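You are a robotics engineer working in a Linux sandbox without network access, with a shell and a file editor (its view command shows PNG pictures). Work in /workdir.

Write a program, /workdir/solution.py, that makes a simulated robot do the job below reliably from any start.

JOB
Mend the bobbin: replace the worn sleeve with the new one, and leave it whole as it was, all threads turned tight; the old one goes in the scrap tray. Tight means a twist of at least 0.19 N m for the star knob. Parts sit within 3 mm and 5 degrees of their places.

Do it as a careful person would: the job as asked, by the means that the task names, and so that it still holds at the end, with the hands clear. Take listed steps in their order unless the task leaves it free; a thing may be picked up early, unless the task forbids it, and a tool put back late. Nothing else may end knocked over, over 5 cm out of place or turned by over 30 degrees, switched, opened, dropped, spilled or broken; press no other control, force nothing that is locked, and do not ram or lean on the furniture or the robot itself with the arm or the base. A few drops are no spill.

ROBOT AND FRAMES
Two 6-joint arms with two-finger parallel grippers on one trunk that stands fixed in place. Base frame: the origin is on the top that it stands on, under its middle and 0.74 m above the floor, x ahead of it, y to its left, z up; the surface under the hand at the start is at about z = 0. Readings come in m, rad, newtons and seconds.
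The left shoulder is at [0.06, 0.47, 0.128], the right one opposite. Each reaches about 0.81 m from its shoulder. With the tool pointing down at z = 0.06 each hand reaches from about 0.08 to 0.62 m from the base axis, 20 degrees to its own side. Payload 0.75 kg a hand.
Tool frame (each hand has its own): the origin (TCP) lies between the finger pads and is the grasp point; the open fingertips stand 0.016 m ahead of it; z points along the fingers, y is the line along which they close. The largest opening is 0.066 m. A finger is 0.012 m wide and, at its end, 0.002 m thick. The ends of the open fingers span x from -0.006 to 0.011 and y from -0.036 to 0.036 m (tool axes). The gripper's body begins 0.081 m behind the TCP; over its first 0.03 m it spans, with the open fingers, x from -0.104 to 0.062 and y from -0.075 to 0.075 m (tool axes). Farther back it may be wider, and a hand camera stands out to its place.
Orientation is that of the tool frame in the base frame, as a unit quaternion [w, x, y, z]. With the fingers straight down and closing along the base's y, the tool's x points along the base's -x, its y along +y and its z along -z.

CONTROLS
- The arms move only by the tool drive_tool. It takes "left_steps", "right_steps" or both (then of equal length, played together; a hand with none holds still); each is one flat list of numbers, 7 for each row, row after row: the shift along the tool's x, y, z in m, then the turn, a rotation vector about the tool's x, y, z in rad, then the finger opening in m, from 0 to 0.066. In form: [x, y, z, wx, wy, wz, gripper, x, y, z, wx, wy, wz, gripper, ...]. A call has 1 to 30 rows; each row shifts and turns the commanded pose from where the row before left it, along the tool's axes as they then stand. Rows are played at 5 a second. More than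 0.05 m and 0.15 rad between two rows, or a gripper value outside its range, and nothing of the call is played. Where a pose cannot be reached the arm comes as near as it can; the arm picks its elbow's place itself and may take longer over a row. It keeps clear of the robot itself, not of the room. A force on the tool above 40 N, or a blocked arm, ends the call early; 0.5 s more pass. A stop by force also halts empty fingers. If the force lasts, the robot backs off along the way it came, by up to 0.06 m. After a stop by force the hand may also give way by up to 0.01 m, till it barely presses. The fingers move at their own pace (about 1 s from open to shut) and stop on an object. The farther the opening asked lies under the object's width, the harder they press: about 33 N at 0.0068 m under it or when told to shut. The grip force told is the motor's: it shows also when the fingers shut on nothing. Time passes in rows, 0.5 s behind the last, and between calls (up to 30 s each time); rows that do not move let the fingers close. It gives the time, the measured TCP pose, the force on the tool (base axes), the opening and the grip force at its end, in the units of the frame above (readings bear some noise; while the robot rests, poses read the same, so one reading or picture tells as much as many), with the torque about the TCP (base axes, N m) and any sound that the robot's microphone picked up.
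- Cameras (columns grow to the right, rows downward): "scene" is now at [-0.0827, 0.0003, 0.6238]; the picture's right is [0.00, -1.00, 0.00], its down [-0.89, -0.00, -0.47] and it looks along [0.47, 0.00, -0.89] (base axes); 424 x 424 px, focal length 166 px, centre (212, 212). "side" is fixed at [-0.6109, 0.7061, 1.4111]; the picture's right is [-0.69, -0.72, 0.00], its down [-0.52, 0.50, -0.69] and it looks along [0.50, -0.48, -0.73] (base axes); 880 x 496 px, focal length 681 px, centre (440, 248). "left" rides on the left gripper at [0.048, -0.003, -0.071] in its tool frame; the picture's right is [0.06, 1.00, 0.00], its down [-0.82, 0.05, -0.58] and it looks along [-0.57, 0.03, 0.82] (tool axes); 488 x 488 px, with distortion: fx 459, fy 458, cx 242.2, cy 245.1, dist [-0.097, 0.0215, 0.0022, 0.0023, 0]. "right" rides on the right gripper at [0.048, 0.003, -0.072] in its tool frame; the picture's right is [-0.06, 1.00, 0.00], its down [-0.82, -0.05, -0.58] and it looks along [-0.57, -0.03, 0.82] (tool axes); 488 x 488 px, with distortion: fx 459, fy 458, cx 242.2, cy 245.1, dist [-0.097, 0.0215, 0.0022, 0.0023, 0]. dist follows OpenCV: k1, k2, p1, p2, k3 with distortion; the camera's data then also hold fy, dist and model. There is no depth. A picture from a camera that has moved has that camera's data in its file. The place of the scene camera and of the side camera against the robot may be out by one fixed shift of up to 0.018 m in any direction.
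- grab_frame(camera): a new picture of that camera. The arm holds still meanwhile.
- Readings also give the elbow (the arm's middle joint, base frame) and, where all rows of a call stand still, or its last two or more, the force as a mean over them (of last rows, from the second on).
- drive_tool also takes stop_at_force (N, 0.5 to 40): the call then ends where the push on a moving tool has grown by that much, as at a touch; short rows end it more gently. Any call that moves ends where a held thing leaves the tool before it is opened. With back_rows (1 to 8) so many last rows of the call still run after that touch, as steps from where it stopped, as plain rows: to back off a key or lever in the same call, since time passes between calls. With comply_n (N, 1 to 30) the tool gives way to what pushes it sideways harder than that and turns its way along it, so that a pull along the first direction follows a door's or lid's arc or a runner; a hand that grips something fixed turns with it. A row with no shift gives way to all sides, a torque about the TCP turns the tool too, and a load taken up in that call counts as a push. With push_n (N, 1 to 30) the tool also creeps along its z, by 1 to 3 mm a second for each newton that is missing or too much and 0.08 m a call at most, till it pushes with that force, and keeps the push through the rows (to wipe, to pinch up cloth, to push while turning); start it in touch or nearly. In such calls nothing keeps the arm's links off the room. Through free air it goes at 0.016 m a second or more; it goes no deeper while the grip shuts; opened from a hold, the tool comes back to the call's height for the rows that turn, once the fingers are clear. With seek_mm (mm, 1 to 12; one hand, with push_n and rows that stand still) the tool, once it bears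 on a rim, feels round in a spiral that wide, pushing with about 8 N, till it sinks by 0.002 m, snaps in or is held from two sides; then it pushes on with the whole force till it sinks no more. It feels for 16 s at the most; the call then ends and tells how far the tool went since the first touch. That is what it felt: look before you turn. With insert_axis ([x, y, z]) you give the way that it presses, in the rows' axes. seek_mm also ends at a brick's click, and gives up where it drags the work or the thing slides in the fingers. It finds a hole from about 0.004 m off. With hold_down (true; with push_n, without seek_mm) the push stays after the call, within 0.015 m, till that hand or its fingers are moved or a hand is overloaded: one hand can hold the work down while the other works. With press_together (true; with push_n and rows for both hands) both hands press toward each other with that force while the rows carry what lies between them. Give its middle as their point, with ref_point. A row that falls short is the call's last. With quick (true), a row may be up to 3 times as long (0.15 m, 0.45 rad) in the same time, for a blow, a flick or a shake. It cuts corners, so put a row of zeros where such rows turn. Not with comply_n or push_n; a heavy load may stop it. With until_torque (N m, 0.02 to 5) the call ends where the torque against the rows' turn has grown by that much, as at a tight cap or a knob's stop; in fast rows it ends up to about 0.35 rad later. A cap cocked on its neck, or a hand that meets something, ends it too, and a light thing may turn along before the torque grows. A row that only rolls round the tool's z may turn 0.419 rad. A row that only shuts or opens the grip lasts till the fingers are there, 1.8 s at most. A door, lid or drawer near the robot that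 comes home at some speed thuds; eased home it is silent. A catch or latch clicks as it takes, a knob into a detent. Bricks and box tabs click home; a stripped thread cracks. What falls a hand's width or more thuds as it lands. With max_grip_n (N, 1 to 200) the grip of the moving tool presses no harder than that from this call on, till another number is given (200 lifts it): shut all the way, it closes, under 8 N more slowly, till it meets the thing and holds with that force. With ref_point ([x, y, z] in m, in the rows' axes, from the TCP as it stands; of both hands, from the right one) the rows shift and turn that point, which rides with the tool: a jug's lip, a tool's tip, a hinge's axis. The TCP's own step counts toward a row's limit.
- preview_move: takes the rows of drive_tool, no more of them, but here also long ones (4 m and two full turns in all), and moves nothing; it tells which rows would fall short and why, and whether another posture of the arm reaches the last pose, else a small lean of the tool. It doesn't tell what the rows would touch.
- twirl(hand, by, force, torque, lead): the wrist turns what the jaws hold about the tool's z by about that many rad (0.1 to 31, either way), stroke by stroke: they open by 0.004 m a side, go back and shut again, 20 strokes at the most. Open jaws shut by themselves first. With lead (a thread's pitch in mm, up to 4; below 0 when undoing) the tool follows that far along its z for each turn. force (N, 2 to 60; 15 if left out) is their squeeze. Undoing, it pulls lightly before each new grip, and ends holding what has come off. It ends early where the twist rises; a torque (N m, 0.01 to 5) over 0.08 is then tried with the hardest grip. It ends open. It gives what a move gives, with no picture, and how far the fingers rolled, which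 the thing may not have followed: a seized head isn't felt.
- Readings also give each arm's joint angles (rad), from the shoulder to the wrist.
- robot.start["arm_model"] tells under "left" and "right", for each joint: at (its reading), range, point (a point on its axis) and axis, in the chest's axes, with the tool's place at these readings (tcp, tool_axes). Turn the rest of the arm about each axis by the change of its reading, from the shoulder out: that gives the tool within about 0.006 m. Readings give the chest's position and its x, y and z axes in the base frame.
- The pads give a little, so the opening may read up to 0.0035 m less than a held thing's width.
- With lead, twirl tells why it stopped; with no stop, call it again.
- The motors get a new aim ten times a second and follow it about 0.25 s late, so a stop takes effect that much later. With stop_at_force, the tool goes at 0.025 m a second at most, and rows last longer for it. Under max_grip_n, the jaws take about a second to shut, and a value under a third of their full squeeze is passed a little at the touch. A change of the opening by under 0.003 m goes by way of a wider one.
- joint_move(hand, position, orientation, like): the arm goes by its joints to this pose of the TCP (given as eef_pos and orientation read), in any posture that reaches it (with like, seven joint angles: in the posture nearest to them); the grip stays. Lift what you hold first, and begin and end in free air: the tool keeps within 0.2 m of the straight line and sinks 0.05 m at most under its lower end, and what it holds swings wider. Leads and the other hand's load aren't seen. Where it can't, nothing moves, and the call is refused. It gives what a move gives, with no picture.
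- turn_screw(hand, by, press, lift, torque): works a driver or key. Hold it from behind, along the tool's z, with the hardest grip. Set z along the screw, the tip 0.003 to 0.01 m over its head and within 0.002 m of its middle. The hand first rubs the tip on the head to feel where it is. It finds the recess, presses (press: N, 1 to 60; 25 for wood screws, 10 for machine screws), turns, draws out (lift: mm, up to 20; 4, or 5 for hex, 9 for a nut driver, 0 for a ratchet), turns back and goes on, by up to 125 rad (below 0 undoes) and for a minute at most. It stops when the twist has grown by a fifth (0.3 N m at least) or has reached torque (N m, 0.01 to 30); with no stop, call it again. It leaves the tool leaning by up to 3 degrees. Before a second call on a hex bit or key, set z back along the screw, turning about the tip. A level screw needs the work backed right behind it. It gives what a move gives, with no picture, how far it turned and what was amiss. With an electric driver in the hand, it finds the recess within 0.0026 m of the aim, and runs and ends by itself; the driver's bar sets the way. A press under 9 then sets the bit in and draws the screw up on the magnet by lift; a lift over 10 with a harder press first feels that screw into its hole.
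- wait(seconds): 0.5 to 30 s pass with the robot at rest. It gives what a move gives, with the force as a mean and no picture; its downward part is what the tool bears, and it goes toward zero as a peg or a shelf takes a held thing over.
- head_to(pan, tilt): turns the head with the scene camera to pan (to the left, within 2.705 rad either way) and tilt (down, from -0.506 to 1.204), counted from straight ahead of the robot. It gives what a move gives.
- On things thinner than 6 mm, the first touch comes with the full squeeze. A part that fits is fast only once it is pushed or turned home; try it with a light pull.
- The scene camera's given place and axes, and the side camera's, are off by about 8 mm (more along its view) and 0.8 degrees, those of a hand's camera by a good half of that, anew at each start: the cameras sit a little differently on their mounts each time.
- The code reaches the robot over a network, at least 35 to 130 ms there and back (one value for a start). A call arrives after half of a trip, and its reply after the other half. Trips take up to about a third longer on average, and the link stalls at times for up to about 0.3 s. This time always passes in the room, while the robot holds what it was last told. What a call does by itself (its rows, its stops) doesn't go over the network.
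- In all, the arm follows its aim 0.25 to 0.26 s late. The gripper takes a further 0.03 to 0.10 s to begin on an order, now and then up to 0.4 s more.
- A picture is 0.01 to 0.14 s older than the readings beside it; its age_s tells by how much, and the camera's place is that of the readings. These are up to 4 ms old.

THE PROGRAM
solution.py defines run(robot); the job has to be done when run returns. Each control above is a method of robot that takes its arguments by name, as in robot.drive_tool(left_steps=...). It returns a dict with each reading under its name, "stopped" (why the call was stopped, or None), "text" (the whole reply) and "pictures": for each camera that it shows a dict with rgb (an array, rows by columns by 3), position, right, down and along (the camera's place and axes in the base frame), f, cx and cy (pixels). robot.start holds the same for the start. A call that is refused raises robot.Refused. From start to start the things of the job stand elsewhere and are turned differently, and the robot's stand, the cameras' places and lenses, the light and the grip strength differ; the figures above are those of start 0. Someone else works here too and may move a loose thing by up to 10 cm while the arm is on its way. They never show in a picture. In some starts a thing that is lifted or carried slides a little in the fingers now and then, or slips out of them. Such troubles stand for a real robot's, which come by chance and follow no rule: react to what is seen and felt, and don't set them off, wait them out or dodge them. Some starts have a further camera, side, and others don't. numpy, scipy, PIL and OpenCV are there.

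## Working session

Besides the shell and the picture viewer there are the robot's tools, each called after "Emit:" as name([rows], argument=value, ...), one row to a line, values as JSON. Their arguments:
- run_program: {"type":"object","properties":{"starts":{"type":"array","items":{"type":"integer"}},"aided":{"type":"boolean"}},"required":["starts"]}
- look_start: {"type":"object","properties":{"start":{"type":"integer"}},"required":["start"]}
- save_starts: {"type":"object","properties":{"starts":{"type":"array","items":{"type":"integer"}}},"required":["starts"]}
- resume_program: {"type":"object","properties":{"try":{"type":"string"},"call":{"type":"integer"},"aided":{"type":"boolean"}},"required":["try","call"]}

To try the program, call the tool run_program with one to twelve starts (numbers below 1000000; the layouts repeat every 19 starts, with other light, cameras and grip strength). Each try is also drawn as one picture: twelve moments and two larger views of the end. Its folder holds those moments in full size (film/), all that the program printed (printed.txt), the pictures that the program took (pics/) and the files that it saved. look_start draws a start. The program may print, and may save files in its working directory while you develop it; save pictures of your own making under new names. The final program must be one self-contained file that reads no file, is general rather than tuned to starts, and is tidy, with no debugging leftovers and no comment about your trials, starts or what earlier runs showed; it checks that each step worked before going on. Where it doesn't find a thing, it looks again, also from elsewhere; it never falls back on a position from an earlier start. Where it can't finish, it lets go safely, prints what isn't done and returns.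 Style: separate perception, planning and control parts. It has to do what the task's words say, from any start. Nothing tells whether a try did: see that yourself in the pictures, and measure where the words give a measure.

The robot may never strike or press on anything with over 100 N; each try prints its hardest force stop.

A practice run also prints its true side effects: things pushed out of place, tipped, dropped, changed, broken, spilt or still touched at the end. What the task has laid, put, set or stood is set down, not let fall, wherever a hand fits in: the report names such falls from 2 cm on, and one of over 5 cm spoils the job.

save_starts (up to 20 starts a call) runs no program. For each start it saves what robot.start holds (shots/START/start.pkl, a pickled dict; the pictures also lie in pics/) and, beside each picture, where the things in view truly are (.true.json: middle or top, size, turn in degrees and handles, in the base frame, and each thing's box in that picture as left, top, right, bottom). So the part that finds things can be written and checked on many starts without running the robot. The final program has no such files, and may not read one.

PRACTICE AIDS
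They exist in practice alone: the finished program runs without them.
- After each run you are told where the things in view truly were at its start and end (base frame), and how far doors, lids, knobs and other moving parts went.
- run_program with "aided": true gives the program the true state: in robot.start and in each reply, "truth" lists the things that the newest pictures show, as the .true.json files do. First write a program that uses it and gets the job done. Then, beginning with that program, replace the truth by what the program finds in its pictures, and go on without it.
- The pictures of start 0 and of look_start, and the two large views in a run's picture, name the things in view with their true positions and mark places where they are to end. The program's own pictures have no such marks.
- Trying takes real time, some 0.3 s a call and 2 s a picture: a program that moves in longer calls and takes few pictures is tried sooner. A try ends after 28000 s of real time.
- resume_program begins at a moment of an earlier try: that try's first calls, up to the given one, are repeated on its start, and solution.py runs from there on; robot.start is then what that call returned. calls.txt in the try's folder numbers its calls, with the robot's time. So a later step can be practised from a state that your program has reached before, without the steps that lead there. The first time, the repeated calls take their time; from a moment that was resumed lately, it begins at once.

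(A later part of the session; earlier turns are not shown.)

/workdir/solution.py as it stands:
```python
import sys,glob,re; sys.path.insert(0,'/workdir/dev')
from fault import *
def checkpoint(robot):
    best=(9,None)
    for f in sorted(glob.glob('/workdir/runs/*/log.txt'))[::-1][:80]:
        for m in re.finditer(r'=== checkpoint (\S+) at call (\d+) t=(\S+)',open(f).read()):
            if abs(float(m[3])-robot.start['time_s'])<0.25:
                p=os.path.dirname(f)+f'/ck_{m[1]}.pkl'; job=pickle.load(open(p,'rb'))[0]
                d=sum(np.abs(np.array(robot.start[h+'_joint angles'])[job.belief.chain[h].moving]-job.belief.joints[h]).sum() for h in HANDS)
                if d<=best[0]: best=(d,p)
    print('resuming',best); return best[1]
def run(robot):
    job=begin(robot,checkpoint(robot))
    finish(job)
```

```bash
cd /workdir; sed -n 1500,1945p dev/core.py
```

```text
    def height(self, name):
        return self.belief.pose(name, 'stand')[2, 3]

    def off_axis(self, name):
        return np.hypot(*self.belief.pose(name, 'stand')[:2, 3])

    def tool_for(self, name, pose):
        """The tool pose that puts the held thing at a pose."""
        return pose @ inv(self.belief.local[name])

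    def on_axis(self, name, height):
        """The tool pose that puts the held thing on the bobbin's axis at a height, turned as it is."""
        goal = self.belief.pose('stand') @ shift(z=height)
        return self.tool_for(name, goal @ spin(heading(inv(goal) @ self.belief.pose(name))))

    def close_on(self, arm, name):
        low, high = self.GRIP_WIDTH[name]
        if not low < arm.fingers(0, self.GRIP_FORCE[name]) < high:
            raise Trouble(f'the grip on the {TITLE[name]} failed')

    def hold(self, arm, name):
        self.belief.attach(name, arm.hand, doubt(0.001, 5e-4, 0.5, 4))
        self.check_hold(arm)

    def check_hold(self, arm):
        """Measures how the load lies in the hand, and gives it up as lost if the fingers have shut."""
        name, view = arm.load(), arm.look()
        if arm.reading('opening') < self.GRIP_WIDTH[name][0]:
            self.belief.forget(name)
            raise Trouble(f'the {TITLE[name]} slipped out of the fingers')
        play = self.belief.grip_play(name)
        self.belief.loosen(name, 0.3 * play)
        for scale in (9, 60):
            if self.belief.observe(view, name, jump=scale * play, least=0.3):
                break
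        return view

    def watch(self, arm):
        """Measures the load and the bobbin under it in one view."""
        name, view = arm.load(), self.check_hold(arm)
        self.belief.loosen('stand', doubt(3e-4, 1e-5, 0.02, 0.3))
        self.belief.observe(view, *self.scout.whole('stand'))
        overlap = DRUM_TOP - self.height(name)
        if name != 'knob' and overlap > 0.006 and self.off_axis(name) < min(0.004 + overlap / 2, 0.025):
            ends = np.outer([0, min(overlap, SLEEVE_H)], UP)
            self.belief.require(name, 'stand', lambda pose: apply(pose, ends)[:, :2].ravel(), [3e-4] * 4)

    def take(self, arm, name, grip):
        """Comes down on a thing, looking on the way, grips it and lifts it."""
        on_bobbin = self.belief.parent[name] == 'stand'
        self.scout.travel(arm, self.planner.approach(name, grip, 0.075))
        self.scout.see(arm, name)
        arm.settle(self.planner.approach(name, grip, 0.045), 0.002)
        self.scout.see(arm, name)
        arm.settle(self.planner.approach(name, grip, 0.036))
        arm.settle(self.planner.approach(name, grip, 0), 0.0015)
        self.scout.see(arm, name)
        self.close_on(arm, name)
        self.hold(arm, name)
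        if on_bobbin:
            self.draw_off(arm)
        else:
            arm.rise(arm.pose()[2, 3] + 0.03)
            self.check_hold(arm)

    def draw_off(self, arm):
        """Raises the load along the bobbin's axis until it is clear of the stud."""
        name = arm.load()
        for _ in range(12):
            height = self.height(name)
            if height > STUD_TOP + 0.008 or self.off_axis(name) > 0.03:
                return
            arm.expect_free(arm.slide(self.on_axis(name, min(height + 0.025, STUD_TOP + 0.016)),
                                      free=False, pace=0.005))
            self.watch(arm)
        raise Trouble(f'the {TITLE[name]} does not come off')

    def carry(self, arm, goal, heights, ignore=()):
        """Brings the load to the first of some heights over a goal. Returns the goal as it is turned."""
        name = arm.load()
        self.draw_off(arm)
        _, goal = self.planner.turn_to_suit(arm.hand, goal, [inv(self.belief.local[name])], heights, ignore)
        if goal is None:
            raise Trouble(f'the {arm.hand} hand has no room')
        self.scout.travel(arm, self.tool_for(name, goal @ shift(z=heights[0])))
        return goal

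    def touch_down(self, arm, spot):
        """Lowers the load on to a spot under it until the arm lags."""
        name = arm.load()
        self.check_hold(arm)
        arm.settle(self.tool_for(name, shift(z=0.01) @ spot), 0.002, 0.002)
        self.check_hold(arm)
        for depth in (0.003, 0.007, 0.011):
            arm.slide(self.tool_for(name, shift(z=-depth) @ spot), free=False, pace=0.003)
            self.check_hold(arm)
            if self.belief.pose(name)[2, 3] > spot[2, 3] - depth + 0.0015:
                break

    def set_down(self, arm, spot):
        """Stands the load on a spot under it, lets go and looks at it."""
        name = arm.load()
        self.touch_down(arm, spot)
        pose = self.belief.pose(name)
        self.belief.place(name, shift(*pose[:2, 3], spot[2, 3]) @ spin(heading(pose)), doubt(0.004, 7e-4, 0.3, 5))
        arm.fingers(WIDE_OPEN)
        arm.rise(arm.pose()[2, 3] + 0.06)
        self.scout.see(arm, name)

    def set_aside(self, arm, hands):
        """Leaves the load on the table where these hands reach it."""
        name = arm.load()
        spot = self.planner.choose_spot(arm.hand, hands, name, [inv(self.belief.local[name])])
        if spot is None:
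            raise Trouble(f'there is no room for the {TITLE[name]}')
        self.set_down(arm, self.carry(arm, spot, SET_DOWN))

    def stand_up(self, name):
        """Turns a fallen thing towards upright and lets it settle on the table, to be looked for anew."""
        hand, grip, spot = self.planner.choose_righting(name)
        arm = self.arms[hand]
        self.take(arm, name, grip)
        arm.travel(self.tool_for(name, shift(z=SET_DOWN[0]) @ spot))
        self.touch_down(arm, spot)
        self.belief.forget(name)
        arm.fingers(WIDE_OPEN)
        arm.rise(arm.pose()[2, 3] + 0.1)

    def plan_fetch(self, name, goal, heights, ignore):
        """The arm and the grip that best take a thing to a goal, or None."""
        best = 0, None
        for arm in self.scout.nearest_arms(goal[:3, 3] / 2 + self.belief.pose(name)[:3, 3] / 2):
            rating, grip = self.planner.choose_grip(arm.hand, name, goal, heights, ignore)
            if rating > best[0] * 1.2:
                best = rating, (arm, grip)
        return best[1]

    def fetch(self, name, target, floor, heights):
        """Gets a thing into a hand that can bring it to a target, passing it on by the table if need be."""
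        goal, ignore = self.belief.pose(target) @ shift(z=floor), (target, *self.belief.children(target))
        arm = self.holder(name)
        if arm and self.planner.turn_to_suit(arm.hand, goal, [inv(self.belief.local[name])], heights, ignore)[0] > 0:
            return arm
        plan = None if arm else self.plan_fetch(name, goal, heights, ignore)
        if plan is None:
            if not arm:
                plans = (self.plan_fetch(name, spot, SET_DOWN, ()) for spot in self.planner.free_spots(HANDS, name)[:3])
                arm, grip = next(filter(None, plans), (None, None))
                if not arm:
                    raise Trouble(f'no hand reaches the {TITLE[name]}')
                self.take(arm, name, grip)
            self.set_aside(arm, HANDS)
            plan = self.plan_fetch(name, goal, heights, ignore)
        if plan is None:
            raise Trouble(f'no hand can bring the {TITLE[name]} to the {TITLE[target]}')
        if target == 'stand' or self.belief.parent[name] == 'stand':
            self.scout.study_bobbin(plan[0])
        self.take(plan[0], name, plan[1])
        return plan[0]

    def enter(self, arm, mouth, depth):
        """Feeds the load over a mouth on the bobbin's axis. It sinks only while it is within a funnel."""
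        name = arm.load()
        for gap in (0.026, 0.018):
            self.watch(arm)
            arm.expect_free(arm.slide(self.on_axis(name, mouth + gap)))
        arm.expect_free(arm.slide(shift(z=-0.006) @ arm.pose()))
        lowest, stalls = np.inf, 0
        for _ in range(30):
            self.watch(arm)
            pose = self.belief.pose(name, 'stand')
            x, y, height = pose[:3, 3]
            if height < mouth - depth:
                return
            if height < lowest - 0.001:
                lowest, stalls = height, 0
            if stalls > 3 or lean(pose) > 0.06:
                break
            sinks = height < mouth or np.hypot(x, y) < 0.0009 + 0.25 * max(0, height - mouth - 0.003)
            stalls += sinks and height < mouth + 0.002
            arm.nudge(-self.belief.pose('stand')[:3, :3] @ [0.7 * x, 0.7 * y, 0.0025 * sinks])
        raise Trouble(f'the {TITLE[name]} does not go on to the bobbin')

    def lower(self, arm, heights, lag):
        """Lowers the load along the bobbin's axis, with no more push than the soft arm's lag gives."""
        name = arm.load()
        for height in heights:
            for _ in range(3):
                arm.expect_free(arm.slide(self.on_axis(name, height), free=False, pace=0.004))
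                self.watch(arm)
                if self.height(name) < height + lag:
                    break
            else:
                raise Trouble(f'the {TITLE[name]} catches on the bobbin')

    def leave_on_bobbin(self, arm):
        """Lets go of the load on the bobbin's axis, rises and looks at it."""
        name = arm.load()
        pose = self.belief.pose(name, 'stand')
        self.scout.mount(name, pose[2, 3], 0.002, heading(pose), 5)
        arm.fingers(WIDE_OPEN)
        arm.rise(arm.pose()[2, 3] + 0.05)
        view = arm.look()
        self.belief.observe(view, *self.scout.whole('stand'))
        if not self.belief.observe(view, name, jump=doubt(5e-4, 0.008, 1, 15)):
            self.belief.forget(name)
            raise Trouble(f'the {TITLE[name]} did not stay on the bobbin')


class Turner:
    """Turns the knob on its stud, stroke by stroke, and watches it rise or sink."""

    GRIP = spin(np.pi / 6) @ grip_pose(GRIPS['knob'][0])
    ROLL_END = 2.8
    # The motor's torque at which the knob is tight. It includes the wrist's own friction.
    TIGHT_TWIST = 0.5

    def __init__(self, belief, planner, scout, handler):
        self.belief, self.planner, self.scout, self.handler = belief, planner, scout, handler

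    def over_knob(self, arm, height=0.0):
        """The tool pose on the stud's axis for a grip on the knob, with the roll as it is."""
        goal = self.belief.pose('stand') @ shift(z=self.handler.height('knob') + height) @ self.GRIP
        return goal @ spin(heading(inv(goal) @ arm.pose()))

    def reach(self):
        """Brings the open fingers of the nearer hand round the knob."""
        arm = self.scout.nearest_arms(self.belief.pose('stand')[:3, 3])[0]
        self.scout.study_bobbin(arm)
        self.scout.travel(arm, self.over_knob(arm, 0.05))
        self.scout.see(arm, 'knob')
        arm.settle(self.over_knob(arm, 0.035), 0.0015)
        arm.settle(self.over_knob(arm), 0.002)
        self.scout.see(arm, 'knob')
        return arm

    def grip(self, arm, side):
        """Winds the open hand back towards one end of its roll and shuts it on two opposite lobes."""
        phase = heading(self.belief.pose('knob', arm.hand) @ self.GRIP)
        spare = (side * (side * self.ROLL_END - arm.rolled() - phase)) % (np.pi / 3)
        arm.expect_free(arm.roll(side * (self.ROLL_END - spare)))
        arm.settle(self.over_knob(arm))
        self.handler.close_on(arm, 'knob')
        return arm.rolled()

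    def release(self, arm, gripped_at):
        """Opens the fingers after a stroke. Returns how much the knob rose."""
        before, turned = self.belief.local['knob'], arm.rolled() - gripped_at
        arm.fingers(WIDE_OPEN)
        height = np.clip(before[2, 3] - turned / 2 / np.pi * PITCH, DRUM_TOP, THREAD_START + 0.001)
        self.scout.mount('knob', height, 0.001, heading(before) - turned, 10)
        self.scout.see(arm, 'knob')
        return self.handler.height('knob') - before[2, 3]

    def unscrew(self):
        """Turns the knob until it rises no more, and takes it off."""
        arm = self.reach()
        for _ in range(16):
            gripped_at = self.grip(arm, 1)
            arm.roll(-self.ROLL_END)
            if self.release(arm, gripped_at) < 0.0004 and self.handler.height('knob') > THREAD_START - 0.0015:
                break
        else:
            raise Trouble('the star knob does not come loose')
        self.grip(arm, -1)
        self.handler.hold(arm, 'knob')
        self.handler.draw_off(arm)

    def tighten(self, arm):
        """One stroke: briskly while the seat is far, then in small steps. Tells whether it ended tight."""
        free_turn = (self.handler.height('knob') - DRUM_TOP - 0.001) / PITCH * 2 * np.pi
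        stiff = free_turn > 0.3 and arm.roll(min(arm.rolled() + free_turn, self.ROLL_END), until_torque=0.35)
        angle = arm.command[5] * arm.roll_sign()
        while arm.twist() < self.TIGHT_TWIST and angle < self.ROLL_END - 0.01:
            angle = min(angle + (0.03 if stiff or arm.twist() > 0.17 else 0.2), self.ROLL_END)
            arm.expect_free(arm.roll(angle, pace=0.13))
        return arm.twist() >= self.TIGHT_TWIST

    def screw_down(self):
        """Turns the knob down until it is tight. Tells whether it is then on its seat."""
        arm, idle = self.reach(), 0
        while idle < 4:
            gripped_at = self.grip(arm, -1)
            arm.slide(shift(z=-0.002) @ arm.pose(), free=False)
            tight = self.tighten(arm)
            idle += self.release(arm, gripped_at) > -0.0005
            if tight:
                arm.rise(arm.pose()[2, 3] + 0.04)
                self.scout.see(arm, 'knob')
                return self.handler.height('knob') < DRUM_TOP + 0.0015
        return False


# =================================================================================================
# The job
# =================================================================================================

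class Job:
    """Takes the next step that the believed state calls for, until none is left."""

    def __init__(self, robot):
        self.robot = robot
        self.belief = Belief(robot.start)
        self.planner = Planner(self.belief)
        self.arms = {hand: Arm(robot, self.belief, self.planner, hand) for hand in HANDS}
        self.scout = Scout(robot, self.belief, self.planner, self.arms)
        self.handler = Handler(self.belief, self.planner, self.arms, self.scout)
        self.turner = Turner(self.belief, self.planner, self.scout, self.handler)
        self.ready = self.tight = False
        self.missing = set()
        self.failures = Trouble, robot.Refused, np.linalg.LinAlgError

    def prepare(self):
        """Clears the view, learns where each hand's camera sits from its fingers, and surveys the table."""
        first = View(self.robot.start['pictures']['scene'], 'scene')
        self.planner.leaflet = Survey(first, self.belief.pose('scene eye')).leaflet()
        for arm in self.arms.values():
            arm.rise(0.32)
            arm.park()
            arm.anchor()
            for width in (0.012, WIDE_OPEN):
                arm.fingers(width)
                self.belief.observe(arm.look(), arm.hand, slack=doubt(5e-4, 7e-4, 0.3, 0.3))
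        survey = self.scout.first_survey = self.scout.scene(self.planner.known_balls)
        self.planner.leaflet = survey.leaflet()
        for name in ('stand', 'tray', 'new'):
            self.scout.spot(survey, name)
        self.ready = True

    def find(self, name):
        if not self.scout.find(name):
            self.missing.add(name)

    def put_knob_aside(self):
        arm = self.handler.holder('knob')
        self.scout.glance('tray', 'new')
        self.handler.set_aside(arm, [arm.hand])

    def scrap_worn(self):
        arm = self.handler.fetch('worn', 'tray', TRAY_FLOOR, SET_DOWN)
        self.scout.glance('tray', 'new')
        spot = self.handler.carry(arm, self.belief.pose('tray') @ shift(z=TRAY_FLOOR), SET_DOWN, ('tray',))
        self.scout.glance('tray')
        self.handler.set_down(arm, shift(*self.belief.pose('tray')[:2, 3], TRAY_FLOOR) @ spin(heading(spot)))
        self.scout.see(arm, 'tray')

    def scrapped(self):
        """Whether the worn sleeve stands or lies in the tray with both its ends."""
        if self.belief.parent['worn'] is not None or 'tray' not in self.belief.local:
            return False
        ends = apply(self.belief.pose('worn', 'tray'), np.outer([0, SLEEVE_H], UP))
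        return (abs(ends[:, :2]) < TRAY[:2]).all() and ends[:, 2].mean() < TRAY_FLOOR + MIDDLE['worn'] + 0.01

    def fallen(self, name):
        """Whether a part lies where it has to be picked up again."""
        loose = name in self.belief.children(None) and not (name == 'worn' and self.scrapped())
        return loose and lying(self.belief.pose(name))

    def bring_to_bobbin(self, name, seat):
        heights = (STUD_TOP + 0.03, seat)
        arm = self.handler.fetch(name, 'stand', 0, heights)
        self.handler.carry(arm, self.belief.pose('stand'), heights, self.scout.whole('stand'))
        return arm

    def fit_new(self):
        arm = self.bring_to_bobbin('new', COLLAR_TOP)
        self.handler.enter(arm, DRUM_TOP, 0.007)
        self.handler.lower(arm, np.linspace(DRUM_TOP - 0.018, COLLAR_TOP - 0.003, 7), 0.006)
        self.handler.leave_on_bobbin(arm)

    def place_knob(self):
        arm = self.bring_to_bobbin('knob', THREAD_START)
        self.handler.enter(arm, STUD_TOP, 0.0035)
        self.handler.leave_on_bobbin(arm)

    def fasten_knob(self):
        self.tight = self.turner.screw_down()
        if not self.tight:
            self.turner.unscrew()
            raise Trouble('the star knob did not run down its thread')

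    def undone(self):
        """The parts of the job that are still to do, each with its step."""
        parent = self.belief.parent.get
        seated = parent('new') == 'stand' and self.handler.height('new') < COLLAR_TOP + 0.002
        steps = [('survey the table', self.prepare, not self.ready)]
        steps += [(f'find the {TITLE[name]}', partial(self.find, name), name not in self.belief.local)
                  for name in TITLE if name not in self.missing]
        steps += [('unscrew the star knob', self.turner.unscrew, parent('knob') == 'stand' and not seated),
                  ('put the star knob aside', self.put_knob_aside, parent('knob') in HANDS and not seated)]
        steps += [(f'stand the {TITLE[name]} up', partial(self.handler.stand_up, name), self.fallen(name))
                  for name in SMALL_PARTS]
        steps += [('scrap the worn sleeve', self.scrap_worn, 'worn' in self.belief.local and not self.scrapped()),
                  ('fit the new sleeve', self.fit_new, not seated),
                  ('put the star knob back', self.place_knob, parent('knob') != 'stand'),
                  ('tighten the star knob', self.fasten_knob, not self.tight)]
        return [(title, step) for title, step, needed in steps if needed]

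    def recover(self, let_go):
        """Finds out what the hands still hold and may set it down. An empty hand opens and rises clear."""
        for arm in self.arms.values():
            with suppress(*self.failures):
                if arm.load():
                    self.handler.check_hold(arm)
                    if let_go:
                        self.handler.set_aside(arm, [arm.hand])
            with suppress(*self.failures):
                if not arm.load():
                    arm.fingers(WIDE_OPEN)
                    arm.rise(0.2)
                    arm.anchor()

    def mend(self):
        """Tries a failed step again, every third time with a new grip. Only the worn sleeve may stay lost."""
        failed = Counter()
        for _ in range(60):
            if not self.undone() or self.missing - {'worn'} or max(failed.values(), default=0) > 8:
                return
            title, step = self.undone()[0]
            try:
                step()
            except self.failures as failure:
                print(f'Could not {title} this time: {failure}')
                failed[title] += 1
                self.recover(let_go=failed[title] % 3 == 0)

    def leave(self):
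        """Sets down whatever is still held, and takes the hands clear."""
        for arm in self.arms.values():
            with suppress(*self.failures):
                if arm.load():
                    self.handler.set_aside(arm, [arm.hand])
            with suppress(*self.failures):
                arm.park()

    def report(self):
        undone = [f'find the {TITLE[name]}' for name in self.missing] + [title for title, _ in self.undone()]
        return 'Not done: ' + ', '.join(undone) + '.' if undone else 'The bobbin is mended.'


def run(robot):
    job = Job(robot)
    job.mend()
    job.leave()
    print(job.report())
```

```bash
cd /workdir; cp dev/core.py solution.py; python3 -c "import ast;ast.parse(open('solution.py').read());print('ok')"; grep -n "truth\|open(\|pickle" solution.py
```

```text
ok
```

Emit:
run_program(starts=[112,113,114,115,116,117,118,119,120,121,122,123])

```text
start 112: the program ran to its end; ended at 1011 s after 445 calls; force stops 0; side effects: none; picture: runs/044_start112/film.png
truly, at the start (base frame, m): new sleeve middle [0.138, -0.171, 0.044], turned -14.0 degrees; star knob middle [0.215, -0.03, 0.135], turned -90.0 degrees; worn sleeve middle [0.215, -0.03, 0.074], turned -90.0 degrees; drum scrap top [0.215, 0.2, 0.004], turned -87.0 degrees; leaflet middle [0.411, -0.323, 0.133], turned -87.0 degrees; scrap tray middle [0.215, 0.2, 0.018], turned -87.0 degrees; bobbin stand middle [0.215, -0.03, 0.067], turned -90.0 degrees
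truly, at the end (base frame, m): new sleeve middle [0.215, -0.031, 0.074], turned -83.0 degrees; star knob middle [0.204, -0.033, 0.145], turned 149.0 degrees; worn sleeve middle [0.221, 0.206, 0.048], turned -120.0 degrees; drum scrap top [0.215, 0.2, 0.004], turned -87.0 degrees; leaflet middle [0.411, -0.323, 0.133], turned -87.0 degrees; scrap tray middle [0.215, 0.2, 0.018], turned -87.0 degrees
Could not put the star knob back this time: the star knob is not where it was
Could not tighten the star knob this time: the bobbin does not look as expected
Could not tighten the star knob this time: the bobbin does not look as expected
Could not tighten the star knob this time: the bobbin does not look as expected
Could not tighten the star knob this time: the bobbin does not look as expected
Could not tighten the star knob this time: the bobbin does not look as expected
Could not tighten the star knob this time: the bobbin does not look as expected
Could not tighten the star knob this time: the bobbin does not look as expected
Could not tighten the star knob this time: the bobbin does not look as expected
Could not tighten the star knob this time: the bobbin does not look as expected
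Not done: tighten the star knob.

start 113: the program ran to its end; ended at 725 s after 357 calls; force stops 0; side effects: none; picture: runs/044_start113/film.png
truly, at the start (base frame, m): new sleeve middle [0.11, -0.229, 0.044], turned -115.0 degrees; star knob middle [0.265, -0.08, 0.135], turned -90.0 degrees; worn sleeve middle [0.265, -0.08, 0.074], turned -90.0 degrees; drum scrap top [0.265, 0.15, 0.004], turned -87.0 degrees; leaflet middle [0.474, -0.44, 0.133], turned -74.0 degrees; bobbin stand middle [0.265, -0.08, 0.067], turned -90.0 degrees; leaflet middle [0.509, 0.83, 0.133], turned -90.0 degrees
truly, at the end (base frame, m): new sleeve middle [0.265, -0.079, 0.074], turned -46.0 degrees; star knob middle [0.265, -0.079, 0.135], turned 134.0 degrees; worn sleeve middle [0.269, 0.156, 0.048], turned -78.0 degrees; drum scrap top [0.265, 0.15, 0.004], turned -87.0 degrees; leaflet middle [0.474, -0.44, 0.133], turned -74.0 degrees
The bobbin is mended.

start 114: the program ran to its end; ended at 711 s after 339 calls; force stops 0; side effects: none; picture: runs/044_start114/film.png
truly, at the start (base frame, m): new sleeve middle [0.248, -0.271, 0.044], turned -35.0 degrees; star knob middle [0.215, -0.03, 0.135], turned -90.0 degrees; worn sleeve middle [0.215, -0.03, 0.074], turned -90.0 degrees; drum scrap top [0.215, 0.2, 0.004], turned -87.0 degrees; bobbin stand middle [0.215, -0.03, 0.067], turned -90.0 degrees; scrap tray middle [0.215, 0.2, 0.018], turned -87.0 degrees; leaflet middle [0.548, -0.406, 0.133], turned -87.0 degrees
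truly, at the end (base frame, m): new sleeve middle [0.215, -0.029, 0.074], turned -106.0 degrees; star knob middle [0.215, -0.029, 0.135], turned 39.0 degrees; worn sleeve middle [0.219, 0.203, 0.048], turned -130.0 degrees; drum scrap top [0.215, 0.2, 0.004], turned -87.0 degrees; leaflet middle [0.548, -0.406, 0.133], turned -87.0 degrees; scrap tray middle [0.215, 0.2, 0.018], turned -87.0 degrees
The bobbin is mended.

start 115: the program ran to its end; ended at 736 s after 355 calls; force stops 0; side effects: none; picture: runs/044_start115/film.png
truly, at the start (base frame, m): new sleeve middle [0.103, -0.019, 0.044], turned -13.0 degrees; star knob middle [0.265, 0.02, 0.135], turned -90.0 degrees; worn sleeve middle [0.265, 0.02, 0.074], turned -90.0 degrees; drum scrap top [0.265, 0.25, 0.004], turned -87.0 degrees; bobbin stand middle [0.265, 0.02, 0.067], turned -90.0 degrees; scrap tray middle [0.265, 0.25, 0.018], turned -87.0 degrees; leaflet middle [0.371, -0.332, 0.133], turned -90.0 degrees
truly, at the end (base frame, m): new sleeve middle [0.265, 0.021, 0.074], turned -111.0 degrees; star knob middle [0.265, 0.02, 0.135], turned 107.0 degrees; worn sleeve middle [0.267, 0.255, 0.048], turned -60.0 degrees; drum scrap top [0.265, 0.25, 0.004], turned -87.0 degrees; leaflet middle [0.371, -0.332, 0.133], turned -90.0 degrees; scrap tray middle [0.265, 0.25, 0.018], turned -87.0 degrees
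The bobbin is mended.

start 116: the program ran to its end; ended at 740 s after 362 calls; force stops 0; side effects: none; picture: runs/044_start116/film.png
truly, at the start (base frame, m): new sleeve middle [0.162, -0.132, 0.044], turned -165.0 degrees; star knob middle [0.265, -0.03, 0.135], turned -90.0 degrees; worn sleeve middle [0.265, -0.03, 0.074], turned -90.0 degrees; drum scrap top [0.265, 0.2, 0.004], turned -87.0 degrees; bobbin stand middle [0.265, -0.03, 0.067], turned -90.0 degrees; scrap tray middle [0.265, 0.2, 0.018], turned -87.0 degrees; leaflet middle [0.414, -0.406, 0.133], turned -81.0 degrees
truly, at the end (base frame, m): new sleeve middle [0.264, -0.031, 0.074], turned 154.0 degrees; star knob middle [0.264, -0.031, 0.135], turned -131.0 degrees; worn sleeve middle [0.263, 0.205, 0.048], turned -129.0 degrees; drum scrap top [0.265, 0.2, 0.004], turned -87.0 degrees; leaflet middle [0.414, -0.406, 0.133], turned -81.0 degrees; scrap tray middle [0.265, 0.2, 0.018], turned -87.0 degrees
The bobbin is mended.

start 117: the program ran to its end; ended at 711 s after 367 calls; force stops 0; side effects: none; picture: runs/044_start117/film.png
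truly, at the start (base frame, m): new sleeve middle [0.2, -0.256, 0.044], turned 153.0 degrees; star knob middle [0.165, -0.08, 0.135], turned -90.0 degrees; worn sleeve middle [0.165, -0.08, 0.074], turned -90.0 degrees; drum scrap top [0.165, 0.15, 0.004], turned -87.0 degrees; leaflet middle [0.432, -0.399, 0.133], turned -88.0 degrees; bobbin stand middle [0.165, -0.08, 0.067], turned -90.0 degrees; leaflet middle [0.409, 0.83, 0.133], turned -90.0 degrees
truly, at the end (base frame, m): new sleeve middle [0.165, -0.081, 0.074], turned 173.0 degrees; star knob middle [0.165, -0.081, 0.135], turned 29.0 degrees; worn sleeve middle [0.17, 0.157, 0.048], turned -148.0 degrees; drum scrap top [0.165, 0.15, 0.004], turned -87.0 degrees; leaflet middle [0.432, -0.399, 0.133], turned -88.0 degrees
The bobbin is mended.

start 118: the program ran to its end; ended at 658 s after 324 calls; force stops 0; side effects: none; picture: runs/044_start118/film.png
truly, at the start (base frame, m): new sleeve middle [0.11, -0.242, 0.044], turned 4.0 degrees; star knob middle [0.165, -0.08, 0.135], turned -90.0 degrees; worn sleeve middle [0.165, -0.08, 0.074], turned -90.0 degrees; drum scrap top [0.165, 0.15, 0.004], turned -87.0 degrees; leaflet middle [0.462, -0.402, 0.133], turned -90.0 degrees; bobbin stand middle [0.165, -0.08, 0.067], turned -90.0 degrees; leaflet middle [0.409, 0.83, 0.133], turned -90.0 degrees
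truly, at the end (base frame, m): new sleeve middle [0.165, -0.079, 0.074], turned -47.0 degrees; star knob middle [0.165, -0.079, 0.135], turned 98.0 degrees; worn sleeve middle [0.168, 0.157, 0.048], turned -140.0 degrees; drum scrap top [0.165, 0.15, 0.004], turned -87.0 degrees; leaflet middle [0.462, -0.402, 0.133], turned -90.0 degrees
The bobbin is mended.

start 119: the program ran to its end; ended at 650 s after 326 calls; force stops 0; side effects: none; picture: runs/044_start119/film.png
truly, at the start (base frame, m): new sleeve middle [0.14, -0.119, 0.044], turned -136.0 degrees; star knob middle [0.215, 0.07, 0.135], turned -90.0 degrees; worn sleeve middle [0.215, 0.07, 0.074], turned -90.0 degrees; drum scrap top [0.215, 0.3, 0.004], turned -87.0 degrees; leaflet middle [0.35, -0.312, 0.133], turned -85.0 degrees; scrap tray middle [0.215, 0.3, 0.018], turned -87.0 degrees
truly, at the end (base frame, m): new sleeve middle [0.216, 0.069, 0.074], turned -122.0 degrees; star knob middle [0.215, 0.069, 0.135], turned -2.0 degrees; worn sleeve middle [0.211, 0.308, 0.048], turned -109.0 degrees; drum scrap top [0.215, 0.3, 0.004], turned -87.0 degrees; leaflet middle [0.35, -0.312, 0.133], turned -85.0 degrees; scrap tray middle [0.215, 0.3, 0.018], turned -87.0 degrees
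The bobbin is mended.

start 120: the program ran to its end; ended at 697 s after 341 calls; force stops 0; side effects: none; picture: runs/044_start120/film.png
truly, at the start (base frame, m): new sleeve middle [0.218, -0.195, 0.044], turned 130.0 degrees; star knob middle [0.215, -0.03, 0.135], turned -90.0 degrees; worn sleeve middle [0.215, -0.03, 0.074], turned -90.0 degrees; drum scrap top [0.215, 0.2, 0.004], turned -87.0 degrees; bobbin stand middle [0.215, -0.03, 0.067], turned -90.0 degrees; scrap tray middle [0.215, 0.2, 0.018], turned -87.0 degrees; leaflet middle [0.421, -0.427, 0.133], turned -84.0 degrees
truly, at the end (base frame, m): new sleeve middle [0.215, -0.029, 0.074], turned -165.0 degrees; star knob middle [0.215, -0.029, 0.135], turned 74.0 degrees; worn sleeve middle [0.209, 0.204, 0.048], turned -128.0 degrees; drum scrap top [0.215, 0.2, 0.004], turned -87.0 degrees; leaflet middle [0.421, -0.427, 0.133], turned -84.0 degrees; scrap tray middle [0.215, 0.2, 0.018], turned -87.0 degrees
The bobbin is mended.

start 121: the program ran to its end; ended at 663 s after 352 calls; force stops 0; side effects: none; picture: runs/044_start121/film.png
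truly, at the start (base frame, m): new sleeve middle [0.109, -0.294, 0.044], turned -17.0 degrees; star knob middle [0.165, -0.08, 0.135], turned -90.0 degrees; worn sleeve middle [0.165, -0.08, 0.074], turned -90.0 degrees; drum scrap top [0.165, 0.15, 0.004], turned -87.0 degrees; leaflet middle [0.482, -0.392, 0.133], turned -84.0 degrees; bobbin stand middle [0.165, -0.08, 0.067], turned -90.0 degrees; leaflet middle [0.409, 0.83, 0.133], turned -90.0 degrees
truly, at the end (base frame, m): new sleeve middle [0.165, -0.079, 0.074], turned -118.0 degrees; star knob middle [0.165, -0.079, 0.135], turned -39.0 degrees; worn sleeve middle [0.169, 0.153, 0.048], turned -134.0 degrees; drum scrap top [0.165, 0.15, 0.004], turned -87.0 degrees; leaflet middle [0.482, -0.392, 0.133], turned -84.0 degrees
The bobbin is mended.

start 122: the program ran to its end; ended at 673 s after 335 calls; force stops 0; side effects: none; picture: runs/044_start122/film.png
truly, at the start (base frame, m): new sleeve middle [0.234, -0.214, 0.044], turned 86.0 degrees; star knob middle [0.165, -0.08, 0.135], turned -90.0 degrees; worn sleeve middle [0.165, -0.08, 0.074], turned -90.0 degrees; drum scrap top [0.165, 0.15, 0.004], turned -87.0 degrees; bobbin stand middle [0.165, -0.08, 0.067], turned -90.0 degrees; scrap tray middle [0.165, 0.15, 0.018], turned -87.0 degrees; leaflet middle [0.502, -0.414, 0.133], turned -109.0 degrees
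truly, at the end (base frame, m): new sleeve middle [0.165, -0.08, 0.074], turned 35.0 degrees; star knob middle [0.165, -0.08, 0.135], turned -81.0 degrees; worn sleeve middle [0.16, 0.158, 0.048], turned -139.0 degrees; drum scrap top [0.165, 0.15, 0.004], turned -87.0 degrees; leaflet middle [0.502, -0.414, 0.133], turned -109.0 degrees
The bobbin is mended.

start 123: the program ran to its end; ended at 680 s after 332 calls; force stops 0; side effects: none; picture: runs/044_start123/film.png
truly, at the start (base frame, m): new sleeve middle [0.305, -0.172, 0.044], turned 135.0 degrees; star knob middle [0.165, -0.08, 0.135], turned -90.0 degrees; worn sleeve middle [0.165, -0.08, 0.074], turned -90.0 degrees; drum scrap top [0.165, 0.15, 0.004], turned -87.0 degrees; bobbin stand middle [0.165, -0.08, 0.067], turned -90.0 degrees; leaflet middle [0.445, -0.468, 0.133], turned -79.0 degrees; leaflet middle [0.409, 0.83, 0.133], turned -90.0 degrees
truly, at the end (base frame, m): new sleeve middle [0.164, -0.081, 0.074], turned 45.0 degrees; star knob middle [0.164, -0.081, 0.135], turned 38.0 degrees; worn sleeve middle [0.166, 0.155, 0.048], turned -124.0 degrees; drum scrap top [0.165, 0.15, 0.004], turned -87.0 degrees; leaflet middle [0.445, -0.468, 0.133], turned -79.0 degrees
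The bobbin is mended.
```

View /workdir/runs/044_start112/film.png

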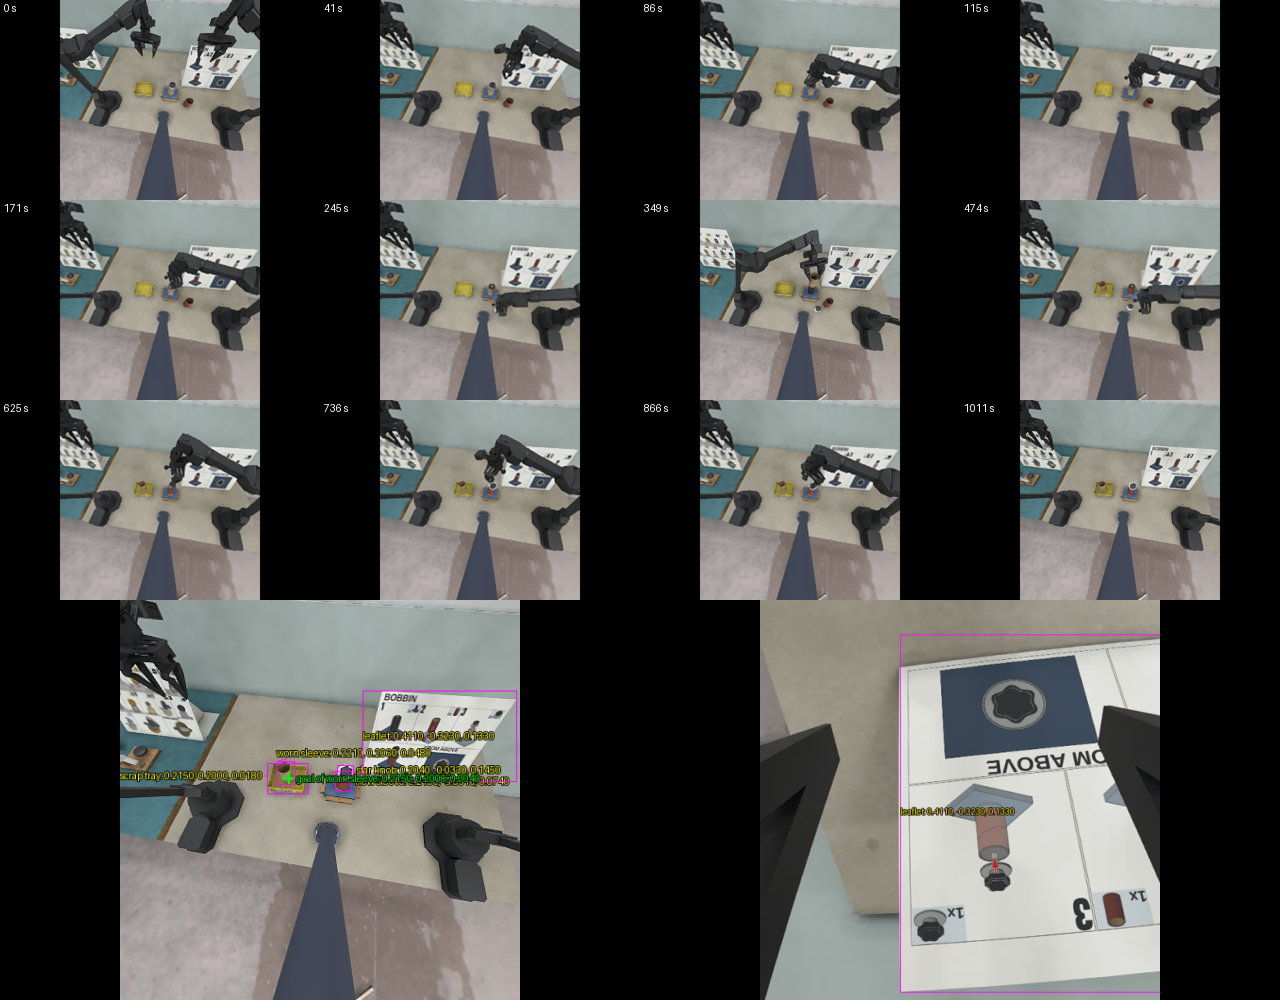

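```bash
cd /workdir; ls runs/044_start112; ls runs/044_start112/pics | tail -90 | tr '\n' ' '; echo; cut -c1-150 runs/044_start112/calls.txt | sed -n 225,330p; cat dev/sh.sh; cat dev/mont.py; cat dev/wrap.py; cat dev/res.py
```

```text
calls.txt
film
film.png
pics
printed.txt
solution.py
318_right.json 318_right.png 320_right.json 320_right.png 322_right.json 322_right.png 324_right.json 324_right.png 326_right.json 326_right.png 328_right.json 328_right.png 330_right.json 330_right.png 332_right.json 332_right.png 334_right.json 334_right.png 337_right.json 337_right.png 340_right.json 340_right.png 349_right.json 349_right.png 360_right.json 360_right.png 368_right.json 368_right.png 371_right.json 371_right.png 375_right.json 375_right.png 377_right.json 377_right.png 384_right.json 384_right.png 387_right.json 387_right.png 391_right.json 391_right.png 393_right.json 393_right.png 400_right.json 400_right.png 403_right.json 403_right.png 407_right.json 407_right.png 409_right.json 409_right.png 416_right.json 416_right.png 419_right.json 419_right.png 423_right.json 423_right.png 425_right.json 425_right.png 432_right.json 432_right.png 435_right.json 435_right.png 439_right.json 439_right.png 441_right.json 441_right.png 448_right.json 448_right.png 451_right.json 451_right.png 454_right.json 454_right.png 456_right.json 456_right.png 464_right.json 464_right.png 467_right.json 467_right.png 470_right.json 470_right.png 472_right.json 472_right.png 480_right.json 480_right.png 483_right.json 483_right.png 486_right.json 486_right.png 488_right.json 488_right.png 
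225 536.4 s drive_tool
226 537.6 s drive_tool
227 538.3 s drive_tool
228 539.7 s drive_tool
229 541.1 s drive_tool
230 541.1 s grab_frame
231 544.3 s drive_tool
232 544.3 s grab_frame
233 547.2 s drive_tool
234 547.2 s grab_frame
235 555.6 s drive_tool
236 557.6 s drive_tool
237 557.6 s grab_frame
238 560.0 s drive_tool
239 560.1 s grab_frame
240 562.5 s drive_tool
241 563.7 s drive_tool
242 563.8 s grab_frame
243 565.9 s drive_tool
244 566.0 s grab_frame
245 567.9 s drive_tool
246 568.0 s grab_frame
247 569.9 s drive_tool
248 570.0 s grab_frame
249 571.9 s drive_tool
250 572.0 s grab_frame
251 573.9 s drive_tool
252 573.9 s grab_frame
253 575.9 s drive_tool
254 576.0 s grab_frame
255 578.0 s drive_tool
256 578.0 s grab_frame
257 580.0 s drive_tool
258 580.0 s grab_frame
259 582.0 s drive_tool
260 582.0 s grab_frame
261 584.0 s drive_tool
262 584.1 s grab_frame
263 586.0 s drive_tool
264 586.1 s grab_frame
265 588.0 s drive_tool
266 588.0 s grab_frame
267 590.0 s drive_tool
268 590.0 s grab_frame
269 592.0 s drive_tool
270 592.1 s grab_frame
271 594.1 s drive_tool
272 594.1 s grab_frame
273 596.0 s drive_tool
274 596.1 s grab_frame
275 598.1 s drive_tool
276 598.1 s grab_frame
277 600.0 s drive_tool
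278 600.1 s grab_frame
279 602.0 s drive_tool
280 602.0 s grab_frame
281 604.0 s drive_tool
282 604.1 s grab_frame
283 606.1 s drive_tool
284 606.1 s grab_frame
285 608.0 s drive_tool
286 608.1 s grab_frame
287 610.0 s drive_tool
288 610.0 s grab_frame
289 612.0 s drive_tool
290 612.1 s grab_frame
291 614.0 s drive_tool
292 614.1 s grab_frame
293 616.1 s drive_tool
294 616.1 s grab_frame
295 618.6 s drive_tool
296 620.8 s drive_tool
297 620.9 s grab_frame
298 625.1 s drive_tool
299 625.1 s grab_frame
300 628.3 s drive_tool
301 629.8 s drive_tool
302 631.4 s drive_tool
303 633.0 s drive_tool
304 635.3 s drive_tool
305 636.9 s drive_tool
306 638.4 s drive_tool
307 640.0 s drive_tool
308 640.1 s grab_frame
309 645.5 s drive_tool
310 646.8 s drive_tool
311 648.2 s drive_tool
312 649.6 s drive_tool
313 650.9 s drive_tool
314 653.1 s drive_tool
315 654.2 s drive_tool
316 658.4 s drive_tool
317 659.9 s drive_tool
318 660.0 s grab_frame
319 662.4 s drive_tool
320 663.2 s joint_move
321 664.4 s drive_tool
322 666.1 s drive_tool
323 667.0 s joint_move
324 673.7 s drive_tool
325 676.4 s drive_tool
326 676.5 s grab_frame
327 684.6 s drive_tool
328 685.6 s drive_tool
329 685.6 s grab_frame
330 694.6 s drive_tool
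#!/bin/sh
# usage: sh.sh run firstcall lastcall
awk -v a=$2 -v z=$3 '/^\[[0-9]+\]/{n=substr($1,2,length($1)-2)+0} /^   fit /{n=$3+0} n>=a && n<=z' /workdir/runs/$1/log.txt | grep -v -E "lead \[|^  File|^    [a-z~^]|^Traceback|^ +[~^]+$|^$|--> park" | sed -E 's/ [0-9.]+s$//; s/ +/ /g' | cut -c1-${4:-230}
import sys, cv2, numpy as np, os
# usage: mont.py out cols scale files...
out=sys.argv[1]; cols=int(sys.argv[2]); sc=float(sys.argv[3]); fs=sys.argv[4:]
ims=[]
for f in fs:
    im=cv2.imread(f)
    s=int(488*sc)
    k=s/max(im.shape[:2])
    im=cv2.resize(im,None,fx=k,fy=k,interpolation=cv2.INTER_CUBIC if k>1 else cv2.INTER_AREA)
    c=np.zeros((s,s,3),np.uint8); c[:min(s,im.shape[0]),:min(s,im.shape[1])]=im[:s,:s]
    t='/'.join(f.replace('/pics','').replace('runs/','').split('/')[-2:]).replace('.png','')
    cv2.putText(c,t,(3,12),0,0.4,(0,255,255),1)
    ims.append(c)
while len(ims)%cols: ims.append(np.zeros_like(ims[0]))
cv2.imwrite(out,np.vstack([np.hstack(ims[i:i+cols]) for i in range(0,len(ims),cols)]))
import sys; sys.path.insert(0,'/workdir/dev')
from hook import *
def run(robot):
    finish(begin(robot))
import sys,glob,re; sys.path.insert(0,'/workdir/dev')
from fault import *
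def checkpoint(robot):
    best=(9,None)
    for f in sorted(glob.glob('/workdir/runs/*/log.txt'))[::-1][:80]:
        for m in re.finditer(r'=== checkpoint (\S+) at call (\d+) t=(\S+)',open(f).read()):
            if abs(float(m[3])-robot.start['time_s'])<0.25:
                p=os.path.dirname(f)+f'/ck_{m[1]}.pkl'; job=pickle.load(open(p,'rb'))[0]
                d=sum(np.abs(np.array(robot.start[h+'_joint angles'])[job.belief.chain[h].moving]-job.belief.joints[h]).sum() for h in HANDS)
                if d<=best[0]: best=(d,p)
    print('resuming',best); return best[1]
def run(robot):
    job=begin(robot,checkpoint(robot))
    finish(job)
```

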